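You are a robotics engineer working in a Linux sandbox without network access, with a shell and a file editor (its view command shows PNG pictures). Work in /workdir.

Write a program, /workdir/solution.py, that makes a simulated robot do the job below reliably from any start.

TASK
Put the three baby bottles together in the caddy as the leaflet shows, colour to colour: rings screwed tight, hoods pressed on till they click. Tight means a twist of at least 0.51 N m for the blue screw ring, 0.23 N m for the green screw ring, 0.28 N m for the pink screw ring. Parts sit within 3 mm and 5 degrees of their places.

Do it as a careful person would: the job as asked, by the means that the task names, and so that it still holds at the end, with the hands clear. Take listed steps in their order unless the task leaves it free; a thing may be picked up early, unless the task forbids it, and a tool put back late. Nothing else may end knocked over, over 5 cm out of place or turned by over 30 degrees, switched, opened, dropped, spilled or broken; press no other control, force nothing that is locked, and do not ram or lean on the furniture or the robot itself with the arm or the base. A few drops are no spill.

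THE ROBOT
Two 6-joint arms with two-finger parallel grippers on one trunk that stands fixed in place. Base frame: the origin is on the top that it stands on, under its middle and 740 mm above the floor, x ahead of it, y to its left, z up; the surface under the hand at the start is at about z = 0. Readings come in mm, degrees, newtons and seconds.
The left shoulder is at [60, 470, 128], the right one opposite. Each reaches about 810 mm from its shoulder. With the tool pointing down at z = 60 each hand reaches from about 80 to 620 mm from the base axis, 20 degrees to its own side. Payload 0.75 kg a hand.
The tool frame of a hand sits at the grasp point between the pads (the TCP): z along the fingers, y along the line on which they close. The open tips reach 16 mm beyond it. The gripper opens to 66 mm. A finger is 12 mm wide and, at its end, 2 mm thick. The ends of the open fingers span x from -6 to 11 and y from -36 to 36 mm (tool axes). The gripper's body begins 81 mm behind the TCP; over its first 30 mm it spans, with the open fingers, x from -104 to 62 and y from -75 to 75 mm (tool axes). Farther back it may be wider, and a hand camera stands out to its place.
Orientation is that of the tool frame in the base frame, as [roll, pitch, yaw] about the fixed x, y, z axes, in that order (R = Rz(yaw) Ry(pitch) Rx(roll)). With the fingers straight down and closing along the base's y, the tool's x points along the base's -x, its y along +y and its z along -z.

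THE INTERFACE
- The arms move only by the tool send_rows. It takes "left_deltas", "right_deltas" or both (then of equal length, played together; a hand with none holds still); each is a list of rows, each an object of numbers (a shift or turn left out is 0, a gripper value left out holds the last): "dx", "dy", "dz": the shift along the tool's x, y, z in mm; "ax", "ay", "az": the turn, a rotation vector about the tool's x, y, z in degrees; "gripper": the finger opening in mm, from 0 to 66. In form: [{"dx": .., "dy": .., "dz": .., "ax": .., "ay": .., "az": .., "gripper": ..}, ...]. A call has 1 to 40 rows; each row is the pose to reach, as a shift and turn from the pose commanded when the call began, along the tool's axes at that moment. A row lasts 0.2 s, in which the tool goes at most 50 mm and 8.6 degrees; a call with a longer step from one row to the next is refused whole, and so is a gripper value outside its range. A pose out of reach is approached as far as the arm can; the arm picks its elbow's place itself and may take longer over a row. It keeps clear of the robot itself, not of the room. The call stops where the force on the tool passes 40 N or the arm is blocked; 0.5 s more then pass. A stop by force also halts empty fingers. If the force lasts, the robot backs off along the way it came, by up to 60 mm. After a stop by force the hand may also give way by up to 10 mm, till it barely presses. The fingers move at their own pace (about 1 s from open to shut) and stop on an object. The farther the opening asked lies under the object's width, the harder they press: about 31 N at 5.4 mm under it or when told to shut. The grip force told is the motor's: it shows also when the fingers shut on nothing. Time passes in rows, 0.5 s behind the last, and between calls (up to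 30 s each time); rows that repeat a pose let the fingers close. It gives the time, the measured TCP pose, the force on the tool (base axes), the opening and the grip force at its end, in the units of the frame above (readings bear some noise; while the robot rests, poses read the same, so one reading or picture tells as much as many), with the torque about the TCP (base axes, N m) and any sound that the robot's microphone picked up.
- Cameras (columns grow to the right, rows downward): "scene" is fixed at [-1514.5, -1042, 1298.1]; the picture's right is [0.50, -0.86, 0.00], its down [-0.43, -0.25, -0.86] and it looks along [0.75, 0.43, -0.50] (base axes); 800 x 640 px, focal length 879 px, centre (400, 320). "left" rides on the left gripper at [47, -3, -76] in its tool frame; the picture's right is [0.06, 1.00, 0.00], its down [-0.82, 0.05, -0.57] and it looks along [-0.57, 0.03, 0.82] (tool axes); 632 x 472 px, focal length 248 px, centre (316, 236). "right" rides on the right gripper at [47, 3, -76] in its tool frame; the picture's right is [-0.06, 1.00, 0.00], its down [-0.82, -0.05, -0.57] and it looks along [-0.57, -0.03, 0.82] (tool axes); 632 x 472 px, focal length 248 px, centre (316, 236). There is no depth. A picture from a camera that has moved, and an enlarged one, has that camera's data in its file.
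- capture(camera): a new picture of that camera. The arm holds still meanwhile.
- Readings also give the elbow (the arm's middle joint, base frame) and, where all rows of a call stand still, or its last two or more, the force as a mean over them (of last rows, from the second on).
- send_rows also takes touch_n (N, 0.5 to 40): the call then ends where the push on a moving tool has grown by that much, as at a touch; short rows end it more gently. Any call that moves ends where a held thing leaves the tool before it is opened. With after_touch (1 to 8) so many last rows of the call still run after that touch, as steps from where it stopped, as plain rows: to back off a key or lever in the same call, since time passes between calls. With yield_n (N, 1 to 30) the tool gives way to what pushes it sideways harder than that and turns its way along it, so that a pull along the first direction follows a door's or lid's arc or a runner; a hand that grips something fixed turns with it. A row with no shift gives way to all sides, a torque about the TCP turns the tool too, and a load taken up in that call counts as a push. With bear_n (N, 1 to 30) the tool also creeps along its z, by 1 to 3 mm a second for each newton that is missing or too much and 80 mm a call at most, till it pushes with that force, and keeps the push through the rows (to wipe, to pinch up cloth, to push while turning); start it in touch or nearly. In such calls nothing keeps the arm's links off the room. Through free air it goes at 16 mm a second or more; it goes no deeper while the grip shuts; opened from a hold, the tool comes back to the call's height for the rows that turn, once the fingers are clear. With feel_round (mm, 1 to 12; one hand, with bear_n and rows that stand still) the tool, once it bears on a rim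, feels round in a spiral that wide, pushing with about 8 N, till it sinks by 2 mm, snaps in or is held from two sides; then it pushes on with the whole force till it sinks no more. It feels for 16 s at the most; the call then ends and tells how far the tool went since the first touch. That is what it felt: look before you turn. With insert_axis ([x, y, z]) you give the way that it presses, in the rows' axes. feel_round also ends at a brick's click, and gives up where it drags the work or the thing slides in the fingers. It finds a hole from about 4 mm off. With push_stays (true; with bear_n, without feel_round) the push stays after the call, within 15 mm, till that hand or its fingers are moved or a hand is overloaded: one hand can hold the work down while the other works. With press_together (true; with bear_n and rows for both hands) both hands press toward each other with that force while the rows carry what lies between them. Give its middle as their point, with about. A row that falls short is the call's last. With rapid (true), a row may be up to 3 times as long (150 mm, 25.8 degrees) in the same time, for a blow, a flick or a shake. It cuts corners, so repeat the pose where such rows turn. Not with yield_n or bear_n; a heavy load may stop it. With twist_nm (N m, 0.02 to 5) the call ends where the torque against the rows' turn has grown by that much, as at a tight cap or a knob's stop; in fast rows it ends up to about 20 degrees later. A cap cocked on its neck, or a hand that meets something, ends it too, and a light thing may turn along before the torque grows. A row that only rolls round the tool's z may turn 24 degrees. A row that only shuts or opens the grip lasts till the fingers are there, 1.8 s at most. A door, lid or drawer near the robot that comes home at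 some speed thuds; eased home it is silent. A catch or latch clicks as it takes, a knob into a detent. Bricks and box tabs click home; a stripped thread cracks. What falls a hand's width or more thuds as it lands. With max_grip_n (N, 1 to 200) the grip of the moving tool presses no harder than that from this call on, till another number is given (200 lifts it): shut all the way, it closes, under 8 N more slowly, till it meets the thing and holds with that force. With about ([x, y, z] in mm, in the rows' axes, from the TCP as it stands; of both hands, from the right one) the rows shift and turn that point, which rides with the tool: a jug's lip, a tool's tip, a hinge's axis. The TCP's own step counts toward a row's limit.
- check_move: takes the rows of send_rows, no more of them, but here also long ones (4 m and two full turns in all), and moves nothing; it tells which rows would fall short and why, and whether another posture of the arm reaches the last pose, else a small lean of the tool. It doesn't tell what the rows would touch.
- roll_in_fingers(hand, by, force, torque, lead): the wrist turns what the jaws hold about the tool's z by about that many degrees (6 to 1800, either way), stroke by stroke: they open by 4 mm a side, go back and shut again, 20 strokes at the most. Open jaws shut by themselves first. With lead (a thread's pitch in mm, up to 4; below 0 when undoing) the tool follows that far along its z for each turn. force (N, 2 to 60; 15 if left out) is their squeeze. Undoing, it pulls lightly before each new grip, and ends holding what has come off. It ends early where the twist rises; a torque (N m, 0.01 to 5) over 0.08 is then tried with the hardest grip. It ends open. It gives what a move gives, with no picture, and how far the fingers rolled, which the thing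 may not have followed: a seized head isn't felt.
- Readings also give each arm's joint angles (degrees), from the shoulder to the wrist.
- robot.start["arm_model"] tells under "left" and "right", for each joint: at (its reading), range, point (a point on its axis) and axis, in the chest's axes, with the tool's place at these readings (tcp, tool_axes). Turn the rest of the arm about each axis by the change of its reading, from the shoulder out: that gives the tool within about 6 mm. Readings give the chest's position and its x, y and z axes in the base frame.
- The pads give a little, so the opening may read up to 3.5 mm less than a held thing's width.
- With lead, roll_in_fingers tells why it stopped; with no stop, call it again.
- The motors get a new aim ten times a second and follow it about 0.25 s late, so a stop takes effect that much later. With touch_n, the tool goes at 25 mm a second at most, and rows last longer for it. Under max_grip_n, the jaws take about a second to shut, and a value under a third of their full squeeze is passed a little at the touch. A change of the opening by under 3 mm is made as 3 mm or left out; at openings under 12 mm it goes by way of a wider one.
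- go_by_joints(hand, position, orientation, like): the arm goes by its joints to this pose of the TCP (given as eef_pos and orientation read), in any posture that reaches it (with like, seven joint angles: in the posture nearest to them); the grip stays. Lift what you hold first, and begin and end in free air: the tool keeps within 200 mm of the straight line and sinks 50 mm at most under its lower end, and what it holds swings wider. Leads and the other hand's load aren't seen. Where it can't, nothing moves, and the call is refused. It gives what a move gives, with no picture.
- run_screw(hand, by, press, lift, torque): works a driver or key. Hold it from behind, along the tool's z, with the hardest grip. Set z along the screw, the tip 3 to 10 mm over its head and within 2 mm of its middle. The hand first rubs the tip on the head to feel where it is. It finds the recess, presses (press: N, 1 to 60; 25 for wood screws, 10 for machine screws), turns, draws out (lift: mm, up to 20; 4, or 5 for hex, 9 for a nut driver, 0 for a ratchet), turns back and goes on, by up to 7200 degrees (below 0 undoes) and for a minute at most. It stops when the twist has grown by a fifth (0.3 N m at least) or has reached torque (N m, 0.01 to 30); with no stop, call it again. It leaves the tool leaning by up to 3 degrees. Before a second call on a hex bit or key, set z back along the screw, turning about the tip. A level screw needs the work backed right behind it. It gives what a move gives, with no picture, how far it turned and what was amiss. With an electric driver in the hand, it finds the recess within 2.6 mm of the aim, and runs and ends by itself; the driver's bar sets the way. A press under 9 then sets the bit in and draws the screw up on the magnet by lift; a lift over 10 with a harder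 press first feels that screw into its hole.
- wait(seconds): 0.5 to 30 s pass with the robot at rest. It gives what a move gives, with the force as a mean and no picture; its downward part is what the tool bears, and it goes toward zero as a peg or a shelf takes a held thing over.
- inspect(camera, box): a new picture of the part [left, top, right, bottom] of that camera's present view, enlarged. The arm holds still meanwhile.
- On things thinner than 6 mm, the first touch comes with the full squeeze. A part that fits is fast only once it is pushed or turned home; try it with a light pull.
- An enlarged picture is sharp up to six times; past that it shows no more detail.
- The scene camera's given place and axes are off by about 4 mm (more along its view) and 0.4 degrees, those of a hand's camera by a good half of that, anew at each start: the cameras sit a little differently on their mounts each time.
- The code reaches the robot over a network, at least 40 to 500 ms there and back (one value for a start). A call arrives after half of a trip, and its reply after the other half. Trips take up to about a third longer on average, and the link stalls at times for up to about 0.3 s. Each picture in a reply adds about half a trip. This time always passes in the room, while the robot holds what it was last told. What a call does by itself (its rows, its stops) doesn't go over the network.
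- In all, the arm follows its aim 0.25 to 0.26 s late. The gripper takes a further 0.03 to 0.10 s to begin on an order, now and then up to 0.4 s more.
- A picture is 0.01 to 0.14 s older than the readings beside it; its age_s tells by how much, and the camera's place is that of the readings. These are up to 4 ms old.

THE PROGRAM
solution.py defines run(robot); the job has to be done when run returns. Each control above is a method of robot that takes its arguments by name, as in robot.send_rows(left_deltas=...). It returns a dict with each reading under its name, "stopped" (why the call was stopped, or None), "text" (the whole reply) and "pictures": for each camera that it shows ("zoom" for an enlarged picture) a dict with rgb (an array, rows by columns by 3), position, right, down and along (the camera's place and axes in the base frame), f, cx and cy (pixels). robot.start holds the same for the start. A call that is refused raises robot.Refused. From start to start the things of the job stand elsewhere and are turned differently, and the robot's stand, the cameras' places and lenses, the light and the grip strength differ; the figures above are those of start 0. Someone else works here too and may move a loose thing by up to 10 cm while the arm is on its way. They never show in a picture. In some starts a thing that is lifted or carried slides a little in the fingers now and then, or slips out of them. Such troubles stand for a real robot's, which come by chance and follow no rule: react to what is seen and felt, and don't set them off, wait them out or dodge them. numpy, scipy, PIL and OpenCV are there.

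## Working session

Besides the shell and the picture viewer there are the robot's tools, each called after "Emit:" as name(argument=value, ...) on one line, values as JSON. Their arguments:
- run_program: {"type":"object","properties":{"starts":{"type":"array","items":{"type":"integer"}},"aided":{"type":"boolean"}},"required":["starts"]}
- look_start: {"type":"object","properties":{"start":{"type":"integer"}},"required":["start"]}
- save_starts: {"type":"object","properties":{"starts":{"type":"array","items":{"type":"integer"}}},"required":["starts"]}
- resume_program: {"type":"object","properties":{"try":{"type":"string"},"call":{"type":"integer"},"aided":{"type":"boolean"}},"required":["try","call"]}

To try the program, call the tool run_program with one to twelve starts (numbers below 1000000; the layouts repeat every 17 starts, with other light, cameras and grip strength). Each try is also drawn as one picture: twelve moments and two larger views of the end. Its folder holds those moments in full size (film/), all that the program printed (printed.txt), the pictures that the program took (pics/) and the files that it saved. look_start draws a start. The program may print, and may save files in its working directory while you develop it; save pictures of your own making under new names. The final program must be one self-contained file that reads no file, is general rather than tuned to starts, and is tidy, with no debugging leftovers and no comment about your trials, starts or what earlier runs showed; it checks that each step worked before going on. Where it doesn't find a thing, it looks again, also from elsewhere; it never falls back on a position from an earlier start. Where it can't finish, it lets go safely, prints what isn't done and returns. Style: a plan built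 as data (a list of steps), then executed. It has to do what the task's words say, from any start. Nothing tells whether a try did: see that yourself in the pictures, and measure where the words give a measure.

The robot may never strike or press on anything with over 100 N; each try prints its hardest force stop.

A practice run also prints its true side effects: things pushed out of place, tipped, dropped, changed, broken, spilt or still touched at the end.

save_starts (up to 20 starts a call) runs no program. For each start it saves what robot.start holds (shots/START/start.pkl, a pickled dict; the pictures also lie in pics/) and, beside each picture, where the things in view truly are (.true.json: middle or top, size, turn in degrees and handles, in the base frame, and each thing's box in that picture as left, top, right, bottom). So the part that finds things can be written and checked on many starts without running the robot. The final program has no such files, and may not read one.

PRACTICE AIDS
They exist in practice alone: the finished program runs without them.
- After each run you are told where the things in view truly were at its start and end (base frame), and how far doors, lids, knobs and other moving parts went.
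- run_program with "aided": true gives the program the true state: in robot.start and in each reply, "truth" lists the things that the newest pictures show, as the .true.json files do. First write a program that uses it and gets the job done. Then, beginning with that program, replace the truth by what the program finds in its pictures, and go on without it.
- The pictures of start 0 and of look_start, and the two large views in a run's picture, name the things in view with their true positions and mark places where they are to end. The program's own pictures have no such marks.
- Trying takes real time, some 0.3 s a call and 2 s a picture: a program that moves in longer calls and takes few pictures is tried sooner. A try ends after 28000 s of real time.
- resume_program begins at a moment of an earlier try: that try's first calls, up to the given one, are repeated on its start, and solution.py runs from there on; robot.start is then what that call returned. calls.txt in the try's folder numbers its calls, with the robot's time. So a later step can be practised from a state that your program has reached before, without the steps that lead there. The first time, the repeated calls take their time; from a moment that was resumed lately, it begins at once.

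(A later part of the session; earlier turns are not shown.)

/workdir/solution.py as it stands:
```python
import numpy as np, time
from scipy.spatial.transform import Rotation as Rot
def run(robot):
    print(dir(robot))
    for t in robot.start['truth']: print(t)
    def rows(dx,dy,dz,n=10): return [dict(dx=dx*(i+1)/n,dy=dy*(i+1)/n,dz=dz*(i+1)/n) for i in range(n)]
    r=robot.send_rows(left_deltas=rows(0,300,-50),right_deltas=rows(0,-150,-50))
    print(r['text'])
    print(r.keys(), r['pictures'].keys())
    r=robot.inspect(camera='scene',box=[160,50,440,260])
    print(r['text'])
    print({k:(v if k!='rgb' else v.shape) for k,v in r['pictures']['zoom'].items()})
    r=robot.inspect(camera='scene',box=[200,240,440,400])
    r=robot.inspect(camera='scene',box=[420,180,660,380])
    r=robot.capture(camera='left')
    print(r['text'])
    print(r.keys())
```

View /workdir/runs/003_start14/pics/002_zoom.png

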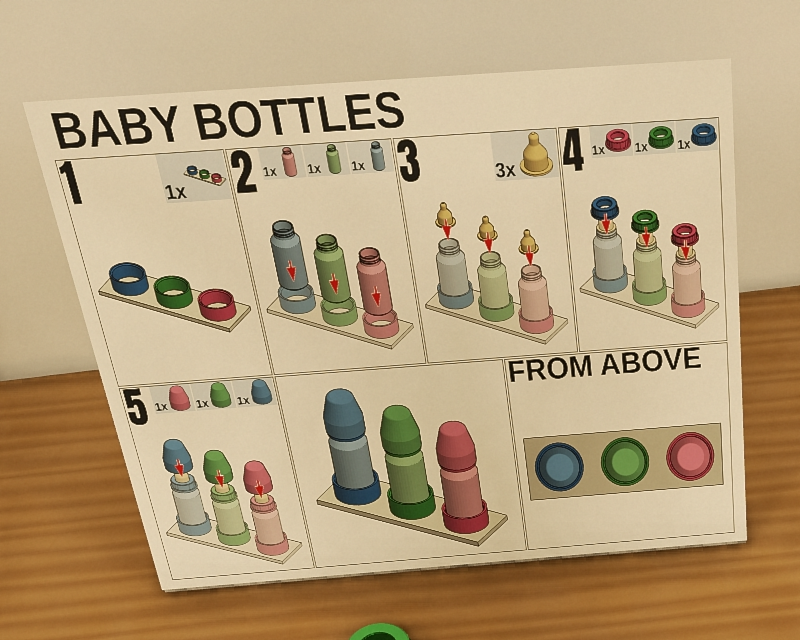

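View /workdir/runs/003_start14/pics/003_zoom.png

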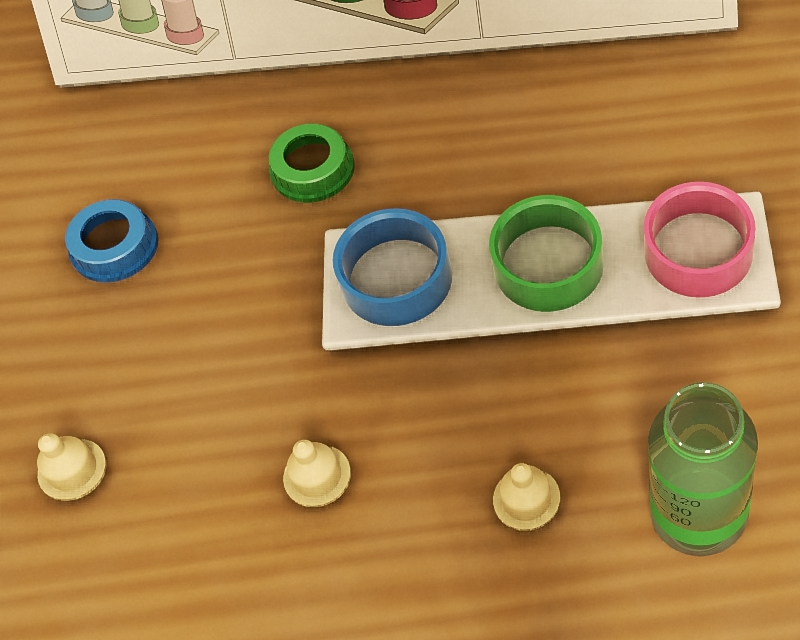

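View /workdir/runs/003_start14/pics/004_zoom.png

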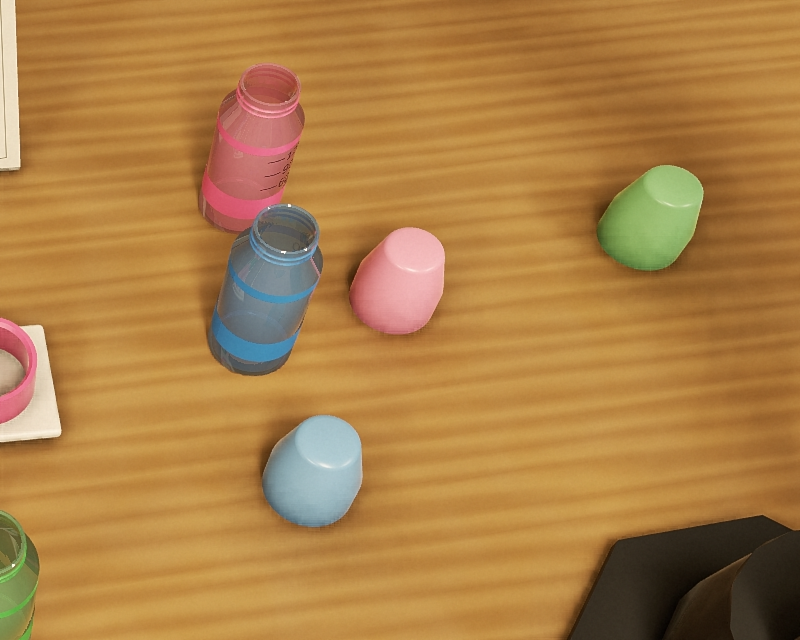

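View /workdir/runs/003_start14/film.png

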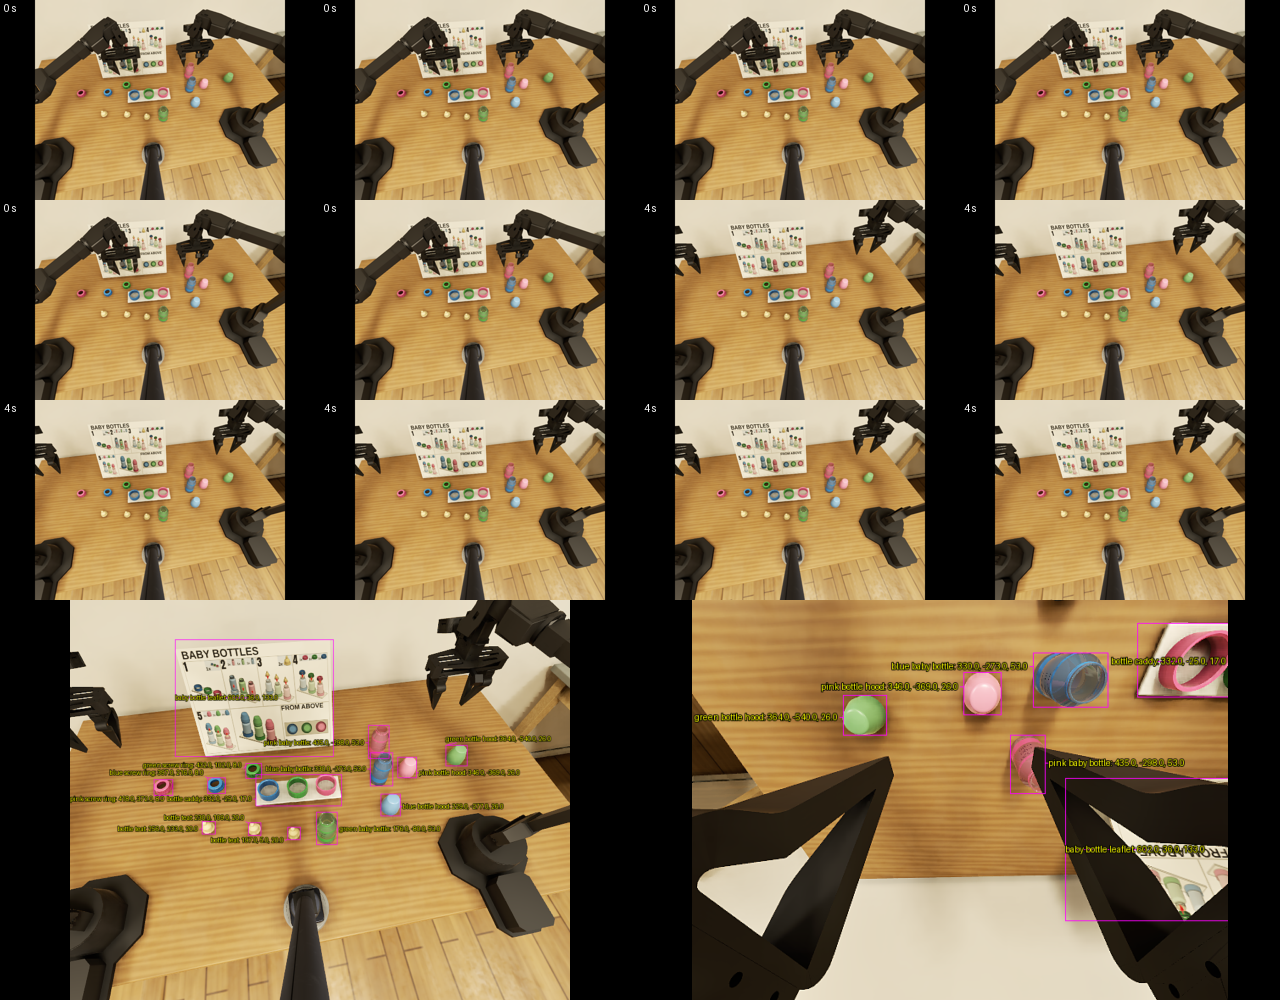

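```bash
cd /workdir; mkdir -p dev; cat > dev/base0.py <<'E'
import numpy as np, time, pickle
from scipy.spatial.transform import Rotation as Rot
np.set_printoptions(precision=2,suppress=True,linewidth=160)
def rpy(o): return Rot.from_euler('xyz',o,degrees=True).as_matrix()
def rv(v): return Rot.from_rotvec(v,degrees=True).as_matrix()
def vr(R): return Rot.from_matrix(R).as_rotvec(degrees=True)
DOWN=np.diag([-1.,1,-1])
def down(yaw=0,tilt=0): return rv([0,0,yaw])@rv([0,tilt,0])@DOWN
class Rig:
    def __init__(s,robot):
        s.r=robot; s.last=robot.start; s.log=[]
        s.cmd={h:(np.array(s.last[h+'_eef_pos']),rpy(s.last[h+'_orientation'])) for h in('left','right')}
        s.n=0
    def pose(s,h): return np.array(s.last[h+'_eef_pos']),rpy(s.last[h+'_orientation'])
    def call(s,name,**k):
        r=getattr(s.r,name)(**k); s.n+=1
        if 'left_eef_pos' in r: s.last=r
        s.log.append(dict(n=s.n,name=name,args=k,cmd=dict(s.cmd),state={a:b for a,b in s.last.items() if a not in('pictures',)},reply={a:b for a,b in r.items() if a!='pictures'}))
        return r
    def rows(s,h,p,R,step=30,rstep=6,hold=0,grip=None):
        p0,R0=s.cmd[h]
        d=R0.T@(np.array(p,float)-p0); a=vr(R0.T@R)
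        n=int(max(1,np.ceil(np.linalg.norm(d)/step),np.ceil(np.linalg.norm(a)/rstep)))
        out=[]
        for i in list(range(1,n+1))+[n]*hold:
            t=i/n
            row=dict(zip(['dx','dy','dz','ax','ay','az'],[float(x) for x in np.r_[d*t,a*t]]))
            if grip is not None: row['gripper']=grip
            out.append(row)
        return out
    def go(s,h,p,R,step=30,rstep=6,hold=0,grip=None,**k):
        rows=s.rows(h,p,R,step,rstep,hold,grip)
        s.cmd[h]=(np.array(p,float),R)
        r=s.call('send_rows',**{h+'_deltas':rows},**k)
        pp,RR=s.pose(h)
        print(s.n,h,'go',np.array(p),'err',pp-p,vr(RR@R.T),'F',r[h+'_contact_force'],'T',r[h+'_torque'],r['stopped'],r['time_s'])
        return r
    def save(s): pickle.dump(s.log,open('log.pkl','wb'))
E
cat dev/base0.py > solution.py; cat >> solution.py <<'E'
def run(robot):
    g=Rig(robot)
    r=g.call('check_move',left_deltas=[dict(dy=-400),dict(dx=-500)])
    print(r)
    g.go('left',[300,350,260],down())
    h='right'
    for p,yaw in [([300,-250,260],0),([300,-100,260],0),([300,-30,220],0),([200,-50,220],0),([300,-100,200],45),([300,-100,200],90),([300,-250,200],90),([300,-400,200],45),([300,-300,200],0),([300,-100,200],-45),([300,-100,200],-90),([250,-100,300],0),([380,-200,300],0),([300,-100,180],0)]:
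        g.go(h,p,down(yaw),hold=1)
        g.call('capture',camera=h)
    # small steps
    p=np.array([300,-100,180.])
    for d in [[1,0,0]]*4+[[-1,0,0]]*8+[[0,1,0]]*5+[[0,-1,0]]*8+[[0,0,1]]*6+[[0,0,-1]]*8:
        p=p+np.array(d)*2; g.go(h,p,down())
    r=g.call('wait',seconds=2); print(g.pose(h)[0]-p)
    r=g.call('wait',seconds=5); print(g.pose(h)[0]-p)
    g.go(h,[300,-350,260],down())
    h='left'
    for p,yaw in [([300,250,260],0),([300,100,260],0),([300,30,220],0),([200,50,220],0),([300,100,200],-45),([300,100,200],-90),([300,250,200],-90),([300,300,200],0),([300,100,200],45),([300,100,200],90),([250,100,300],0),([300,100,150],0)]:
        g.go(h,p,down(yaw),hold=1)
        g.call('capture',camera=h)
    g.save()
E
```

```text
(no output)
```

Emit:
run_program(starts=[14], aided=true)

```text
start 14: the program ran to its end; ended at 115 s after 96 calls; force stops 0; side effects: none; picture: runs/004_start14/film.png
truly, at the start (base frame, mm): bottle caddy middle [332.0, -25.0, 17.0], turned -94.0 degrees; blue baby bottle middle [330.0, -273.0, 53.0], turned 10.0 degrees; bottle teat middle [256.0, 233.0, 20.0], turned -163.0 degrees; green baby bottle middle [176.0, -80.0, 53.0], turned -137.0 degrees; bottle teat middle [197.0, 5.0, 20.0], turned 69.0 degrees; pink baby bottle middle [435.0, -298.0, 53.0], turned -64.0 degrees; bottle teat middle [230.0, 109.0, 20.0], turned -54.0 degrees; blue screw ring middle [397.0, 216.0, 8.0], turned 137.0 degrees; blue bottle hood middle [229.0, -277.0, 26.0], turned -165.0 degrees; green screw ring middle [432.0, 102.0, 8.0], turned 38.0 degrees; green bottle hood middle [364.0, -540.0, 26.0], turned -125.0 degrees; pink screw ring middle [418.0, 372.0, 8.0], turned -166.0 degrees; pink bottle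 hood middle [346.0, -369.0, 26.0], turned 48.0 degrees; baby bottle leaflet middle [602.0, 36.0, 133.0], turned -94.0 degrees
truly, at the end (base frame, mm): bottle caddy middle [332.0, -25.0, 17.0], turned -94.0 degrees; blue baby bottle middle [330.0, -273.0, 53.0], turned 10.0 degrees; bottle teat middle [256.0, 233.0, 20.0], turned -163.0 degrees; green baby bottle middle [176.0, -80.0, 53.0], turned -137.0 degrees; bottle teat middle [197.0, 5.0, 20.0], turned 69.0 degrees; pink baby bottle middle [435.0, -298.0, 53.0], turned -64.0 degrees; bottle teat middle [230.0, 109.0, 20.0], turned -54.0 degrees; blue screw ring middle [397.0, 216.0, 8.0], turned 137.0 degrees; blue bottle hood middle [229.0, -277.0, 26.0], turned -165.0 degrees; green screw ring middle [432.0, 102.0, 8.0], turned 38.0 degrees; green bottle hood middle [364.0, -540.0, 26.0], turned -125.0 degrees; pink screw ring middle [418.0, 372.0, 8.0], turned -166.0 degrees; pink bottle hood middle [346.0, -369.0, 26.0], turned 48.0 degrees; baby bottle leaflet middle [602.0, 36.0, 133.0], turned -94.0 degrees
[ 292. -106.  190.] err [ -0.4   0.5 -11.5] [-1.6   0.8   0.01] F [0.7, 2.6, -2.7] T [-0.13, 0.1, -0.03] None 66.3
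63 right go [ 292. -106.  188.] err [ 0.2  1.3 -9.5] [-1.3   0.6   0.01] F [8.0, 13.1, 2.7] T [-0.28, 0.2, 0.0] None 67.2
64 right go [ 292. -106.  186.] err [ 0.8  2.  -7.4] [-1.1  0.5  0. ] F [9.0, 13.2, 4.0] T [-0.27, 0.2, -0.04] None 68.1
65 right go [ 292. -106.  184.] err [ 0.8  1.9 -7.3] [-1.   0.4  0. ] F [8.0, 13.1, 4.7] T [-0.25, 0.21, -0.01] None 69.0
66 right go [ 292. -106.  182.] err [ 0.6  1.5 -7.7] [-1.1  0.5  0. ] F [8.3, 13.9, 3.6] T [-0.25, 0.18, -0.02] None 69.8
67 right go [ 292. -106.  180.] err [ 0.7  1.6 -6.6] [-1.   0.4  0. ] F [8.7, 12.9, 4.1] T [-0.29, 0.18, 0.0] None 70.8
68 right go [ 292. -106.  178.] err [ 0.7  1.3 -6.6] [-1.   0.4  0. ] F [8.4, 12.3, 5.0] T [-0.26, 0.19, 0.0] None 71.6
69 right go [ 292. -106.  176.] err [ 0.4  1.3 -7. ] [-1.   0.4  0. ] F [7.2, 13.0, 3.6] T [-0.24, 0.2, -0.02] None 72.5
[ 0.2  1.  -7.2]
[ 0.   0.3 -7.1]
72 right go [ 300 -350  260] err [ 2.9  4.2 -0.9] [ 0.2  0.1 -0. ] F [9.6, 5.6, 5.2] T [0.04, -0.31, -0.05] None 83.3
73 left go [300 250 260] err [-1.1  2.4  3.1] [-0.8 -0.2 -0.2] F [-8.5, 8.1, -8.2] T [-0.1, -0.01, -0.02] None 85.0
75 left go [300 100 260] err [-1.   3.5  6.1] [-0.7 -0.3 -0.1] F [-9.7, 14.1, -10.0] T [-0.3, -0.06, -0.03] None 87.2
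77 left go [300  30 220] err [-0.4  3.1  5.9] [-0.5 -0.3 -0.2] F [-11.8, 20.2, -10.2] T [-0.27, -0.07, -0.09] None 88.9
79 left go [200  50 220] err [ 1.4 -2.  -8.1] [ 1.1  0.1 -0.1] F [5.9, -16.5, 4.8] T [0.21, 0.14, -0.04] None 90.9
81 left go [300 100 200] err [-0.5 -1.  -5.5] [0.64 0.5  0.1 ] F [5.8, -10.2, 4.5] T [0.18, 0.19, 0.04] None 93.7
83 left go [300 100 200] err [-0.5 -0.9 -5.2] [0.6 0.5 0.3] F [4.5, -6.4, 0.7] T [0.07, 0.09, 0.03] None 96.5
85 left go [300 250 200] err [ 0.7 -1.7 -2.4] [0.3 0.6 0.2] F [8.8, -8.9, 4.3] T [0.23, 0.16, 0.02] None 98.6
87 left go [300 300 200] err [ 0.6 -0.9 -1.3] [-0.3  0.5 -0.4] F [9.5, -7.1, 3.7] T [0.26, 0.23, -0.07] None 102.7
89 left go [300 100 200] err [-2.   2.8  3.4] [-0.71 -0.28 -0.2 ] F [-8.5, 13.5, -7.3] T [-0.32, -0.09, -0.04] None 105.5
91 left go [300 100 200] err [-1.   1.5  4.4] [-0.3 -0.2 -0.2] F [-5.5, 9.0, -4.1] T [-0.11, 0.03, -0.06] None 108.2
93 left go [250 100 300] err [ 0.5 -0.9 -6.3] [0.9 0.3 0.2] F [-2.3, 4.4, -8.8] T [-0.27, -0.16, 0.03] None 112.3
95 left go [300 100 150] err [-0.4 -0.3  8.9] [-0.8 -0.5 -0. ] F [1.4, -3.1, 6.3] T [0.34, 0.11, 0.03] None 114.7
```

```bash
cd /workdir; head -62 runs/004_start14/printed.txt | cut -c1-900; ls runs/004_start14; python3 -c "
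import cv2,numpy as np,glob
fs=sorted(glob.glob('runs/004_start14/pics/*_right.png'))[1:]
ims=[cv2.resize(cv2.imread(f),None,fx=.66,fy=.66,interpolation=cv2.INTER_AREA) for f in fs[:12]]
cv2.imwrite('pics/a.png',np.vstack([np.hstack(ims[i:i+4]) for i in (0,4,8)]))
"
```

```text
{'stopped': None, 'text': 'left hand would fall short: row 1, 2 (row 1: the arm is stretched; short by 360.0 mm and 0.0 degrees; no clear posture reaches the last pose from here)', 'left hand would fall short': 'row 1, 2 (row 1: the arm is stretched; short by 360.0 mm and 0.0 degrees; no clear posture reaches the last pose from here)', 'truth': [{'name': 'bottle caddy', 'centre': [332.0, -25.0, 17.0], 'size': [250.0, 78.0, 34.0], 'yaw': -94.0, 'tilt': 0, 'foot_top_z': [0.0, 34.0]}, {'name': 'blue baby bottle', 'centre': [330.0, -273.0, 53.0], 'size': [50.0, 50.0, 106.0], 'yaw': 10.0, 'tilt': 0, 'foot_top_z': [0.0, 106.0]}, {'name': 'bottle teat', 'centre': [256.0, 233.0, 20.0], 'size': [34.0, 34.0, 39.0], 'yaw': -163.0, 'tilt': 0, 'foot_top_z': [0.0, 39.0]}, {'name': 'green baby bottle', 'centre': [176.0, -80.0, 53.0], 'size': [50.0, 50.0, 106.0], 'yaw': -137.0, 'tilt': 0, 'foot_top_z': 
2 left go [300 350 260] err [ 2.8 -3.5 -1.8] [-0.5  0.3 -0.2] F [9.3, -5.0, 4.7] T [-0.11, -0.32, 0.01] None 2.9
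3 right go [ 300 -250  260] err [ 2.   1.3 -9.3] [-1.    1.1   0.01] F [0.0, 0.2, -8.2] T [0.28, -0.18, 0.07] None 4.2
5 right go [ 300 -100  260] err [-0.9 -1.3  1. ] [-0.1 -0.1 -0. ] F [-9.2, -14.6, -11.6] T [0.36, -0.06, 0.04] None 6.4
7 right go [300 -30 220] err [-0.6 -1.   0.8] [-0.4 -0.1 -0. ] F [-6.2, -13.1, -5.7] T [-0.21, 0.23, 0.06] None 8.2
9 right go [200 -50 220] err [  3.    2.9 -10.2] [-1.7  0.1  0. ] F [7.1, 18.9, 6.0] T [-0.31, 0.19, 0.05] None 10.2
11 right go [ 300 -100  200] err [-0.5  1.7 -6.1] [-1.06  0.21 -0.1 ] F [6.6, 9.6, 3.9] T [-0.21, 0.3, -0.01] None 12.9
13 right go [ 300 -100  200] err [ 0.6  0.9 -6.6] [-1.   0.3 -0.2] F [1.4, 1.8, -2.1] T [0.25, -0.22, 0.01] None 15.7
15 right go [ 300 -250  200] err [ 0.8  3.2 -3.2] [-0.7  0.4  0.1] F [9.0, 9.6, 4.9] T [-0.28, 0.16, -0.01] None 17.8
17 right go [ 300 -400  200] err [ 2.8  2.6 -1.5] [0.35 0.21 0.4 ] F [10.0, 4.0, 2.7] T [0.11, -0.16, 0.03] None 20.6
19 right go [ 300 -300  200] err [-3.3 -2.7  0.5] [-0.1 -0.   0.2] F [-7.9, -6.2, -4.7] T [-0.12, 0.31, -0.03] None 23.3
21 right go [ 300 -100  200] err [-0.3 -2.2  2.1] [-0.07 -0.5   0.1 ] F [-8.3, -13.7, -7.8] T [0.31, -0.07, 0.04] None 26.0
23 right go [ 300 -100  200] err [-0.9 -1.4  1.7] [ 0.  -0.3  0.4] F [-6.5, -9.9, -3.6] T [0.02, -0.16, 0.03] None 28.8
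25 right go [ 250 -100  300] err [  1.6   1.9 -10. ] [-1.6   0.31 -0.5 ] F [-2.0, -4.8, -9.7] T [0.24, -0.25, -0.09] None 33.0
27 right go [ 380 -200  300] err [-0.5 -1.9  1.3] [-0.  -0.1 -0.2] F [-13.8, -10.9, -12.3] T [0.14, -0.3, -0.09] None 35.4
29 right go [ 300 -100  180] err [0.  0.7 6.2] [ 0.6 -0.5  0. ] F [1.7, 2.7, 6.1] T [-0.22, 0.25, 0.01] None 37.7
31 right go [ 302. -100.  180.] err [-1.9  0.7  5.6] [ 0.5 -0.4  0. ] F [0.4, 1.8, 5.0] T [-0.21, 0.22, -0.05] None 38.9
32 right go [ 304. -100.  180.] err [-2.6  0.2  3.2] [ 0.2 -0.3  0. ] F [-5.1, -7.3, -1.4] T [0.04, 0.08, -0.02] None 39.7
33 right go [ 306. -100.  180.] err [-2.3 -1.3  2.4] [ 0.2 -0.2  0. ] F [-6.0, -7.7, -2.0] T [0.01, 0.09, -0.04] None 40.6
34 right go [ 308. -100.  180.] err [-2.4 -1.4  1.3] [ 0.1 -0.2  0. ] F [-8.7, -13.6, -5.9] T [0.24, -0.07, 0.02] None 41.5
35 right go [ 306. -100.  180.] err [-0.2 -1.3  1.5] [ 0.1 -0.2  0. ] F [-1.4, -2.3, 0.2] T [0.04, 0.04, 0.0] None 42.4
36 right go [ 304. -100.  180.] err [ 1.2 -1.   1.4] [ 0.1 -0.2  0. ] F [0.5, -0.9, 1.1] T [0.02, 0.08, 0.01] None 43.3
37 right go [ 302. -100.  180.] err [1.3 0.  1.3] [ 0.1 -0.2  0. ] F [4.9, 5.3, 5.8] T [-0.15, 0.19, 0.05] None 44.2
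38 right go [ 300. -100.  180.] err [ 1.3  0.7 -0.2] [-0.1 -0.1 -0. ] F [5.7, 6.6, 5.4] T [-0.24, 0.22, 0.02] None 45.0
39 right go [ 298. -100.  180.] err [ 1.2  0.6 -2.8] [-0.4  0.1  0. ] F [6.3, 10.0, 4.8] T [-0.21, 0.22, 0.02] None 46.0
40 right go [ 296. -100.  180.] err [ 1.6  1.2 -3.1] [-0.4  0.1  0. ] F [6.8, 8.9, 5.2] T [-0.17, 0.21, 0.0] None 46.8
41 right go [ 294. -100.  180.] err [ 1.5  1.4 -4.5] [-0.6  0.2  0. ] F [7.4, 11.0, 4.8] T [-0.25, 0.23, 0.0] None 47.7
42 right go [ 292. -100.  180.] err [ 2.1  1.3 -5.9] [-0.8  0.3  0. ] F [7.1, 12.1, 3.6] T [-0.21, 0.23, 0.01] None 48.6
43 right go [292. -98. 180.] err [ 1.1  0.  -5.9] [-0.8  0.3  0. ] F [3.8, 3.3, 0.5] T [-0.12, 0.15, 0.02] None 49.5
44 right go [292. -96. 180.] err [-0.1 -1.1 -5.8] [-0.7  0.3  0. ] F [-4.4, -8.7, -6.5] T [0.12, -0.01, 0.03] None 50.4
45 right go [292. -94. 180.] err [ 0.7 -1.6 -2.8] [-0.3 -0.   0. ] F [-6.0, -11.1, -6.3] T [0.32, -0.1, 0.04] None 51.3
46 right go [292. -92. 180.] err [-0.3 -1.7 -1. ] [-0.1 -0.1 -0. ] F [-7.3, -12.4, -6.4] T [0.25, -0.05, -0.01] None 52.1
47 right go [292. -90. 180.] err [-0.1 -1.7  0.6] [ 0.1 -0.2  0. ] F [-7.7, -14.4, -6.4] T [0.33, -0.1, 0.04] None 53.0
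48 right go [292. -92. 180.] err [0.  0.4 0.8] [ 0.1 -0.3  0. ] F [-4.2, -6.6, -2.8] T [0.17, -0.01, -0.01] None 54.0
49 right go [292. -94. 180.] err [0.  2.4 0.7] [ 0.1 -0.3  0. ] F [3.0, 6.4, 3.3] T [-0.05, 0.1, -0.03] None 54.8
50 right go [292. -96. 180.] err [ 0.6  2.  -1.7] [-0.2 -0.   0. ] F [4.9, 8.7, 3.7] T [-0.2, 0.26, -0.04] None 55.7
51 right go [292. -98. 180.] err [ 0.7  2.3 -4.1] [-0.6  0.2  0. ] F [6.7, 10.9, 5.0] T [-0.27, 0.23, 0.02] None 56.6
52 right go [ 292. -100.  180.] err [ 0.4  2.6 -6.2] [-0.9  0.3  0. ] F [8.3, 13.4, 5.1] T [-0.27, 0.22, -0.02] None 57.5
53 right go [ 292. -102.  180.] err [ 0.7  2.7 -9.2] [-1.1  0.5  0. ] F [8.5, 14.2, 4.1] T [-0.25, 0.23, 0.0] None 58.4
54 right go [ 292. -104.  180.] err [  0.6   1.9 -10.1] [-1.2   0.6   0.01] F [9.1, 16.4, 4.4] T [-0.23, 0.19, -0.02] None 59.2
55 right go [ 292. -106.  180.] err [ 0.6  3.2 -9.9] [-1.2   0.6   0.01] F [9.3, 15.8, 4.2] T [-0.24, 0.22, -0.03] None 60.1
56 right go [ 292. -106.  182.] err [  0.6   2.7 -10.8] [-1.1  0.5  0. ] F [7.4, 12.4, 1.2] T [0.18, -0.04, -0.02] None 61.0
57 right go [ 292. -106.  184.] err [  0.4   2.3 -12.4] [-1.1  0.5  0. ] F [5.8, 9.1, -2.1] T [0.32, -0.14, 0.02] None 61.9
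58 right go [ 292. -106.  186.] err [ -0.1   0.8 -14. ] [-1.5   0.8   0.01] F [-0.5, -0.5, -6.6] T [0.27, -0.12, -0.01] None 62.8
59 right go [ 292. -106.  188.] err [ -0.4   0.4 -15.1] [-1.6   0.8   0.01] F [-1.2, -1.1, -8.7] T [0.31, -0.12, 0.0] None 63.7
60 right go [ 292. -106.  190.] err [ -0.6   0.  -15.2] [-1.7   0.9   0.01] F [-1.2, -1.3, -8.7] T [0.3, -0.14, 0.01] None 64.6
61 right go [ 292. -106.  192.] err [ -0.5   0.3 -14.4] [-1.6   0.8   0.01] F [-0.9, -1.5, -7.3] T [0.29, -0.15, -0.03] None 65.5
62 right go [ 292. -106.  190.] err [ -0.4   0.5 -11.5] [-1.6   0.8   0.01] F [0.7, 2.6, -2.7] T [-0.13, 0.1, -0.03] None 66.3
63 right go [ 292. -106.  188.] err [ 0.2  1.3 -9.5] [-1.3   0.6   0.01] F [8.0, 13.1, 2.7] T [-0.28, 0.2, 0.0] None 67.2
64 right go [ 292. -106.  186.] err [ 0.8  2.  -7.4] [-1.1  0.5  0. ] F [9.0, 13.2, 4.0] T [-0.27, 0.2, -0.04] None 68.1
65 right go [ 292. -106.  184.] err [ 0.8  1.9 -7.3] [-1.   0.4  0. ] F [8.0, 13.1, 4.7] T [-0.25, 0.21, -0.01] None 69.0
66 right go [ 292. -106.  182.] err [ 0.6  1.5 -7.7] [-1.1  0.5  0. ] F [8.3, 13.9, 3.6] T [-0.25, 0.18, -0.02] None 69.8
67 right go [ 292. -106.  180.] err [ 0.7  1.6 -6.6] [-1.   0.4  0. ] F [8.7, 12.9, 4.1] T [-0.29, 0.18, 0.0] None 70.8
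68 right go [ 292. -106.  178.] err [ 0.7  1.3 -6.6] [-1.   0.4  0. ] F [8.4, 12.3, 5.0] T [-0.26, 0.19, 0.0] None 71.6
69 right go [ 292. -106.  176.] err [ 0.4  1.3 -7. ] [-1.   0.4  0. ] F [7.2, 13.0, 3.6] T [-0.24, 0.2, -0.02] None 72.5
[ 0.2  1.  -7.2]
[ 0.   0.3 -7.1]
72 right go [ 300 -350  260] err [ 2.9  4.2 -0.9] [ 0.2  0.1 -0. ] F [9.6, 5.6, 5.2] T [0.04, -0.31, -0.05] None 83.3
73 left go [300 250 260] err [-1.1  2.4  3.1] [-0.8 -0.2 -0.2] F [-8.5, 8.1, -8.2] T [-0.1, -0.01, -0.02] None 85.0
75 left go [300 100 260] err [-1.   3.5  6.1] [-0.7 -0.3 -0.1] F [-9.7, 14.1, -10.0] T [-0.3, -0.06, -0.03] None 87.2
77 left go [300  30 220] err [-0.4  3.1  5.9] [-0.5 -0.3 -0.2] F [-11.8, 20.2, -10.2] T [-0.27, -0.07, -0.09] None 88.9
79 left go [200  50 220] err [ 1.4 -2.  -8.1] [ 1.1  0.1 -0.1] F [5.9, -16.5, 4.8] T [0.21, 0.14, -0.04] None 90.9
calls.txt
film
film.png
log.pkl
pics
printed.txt
solution.py
```

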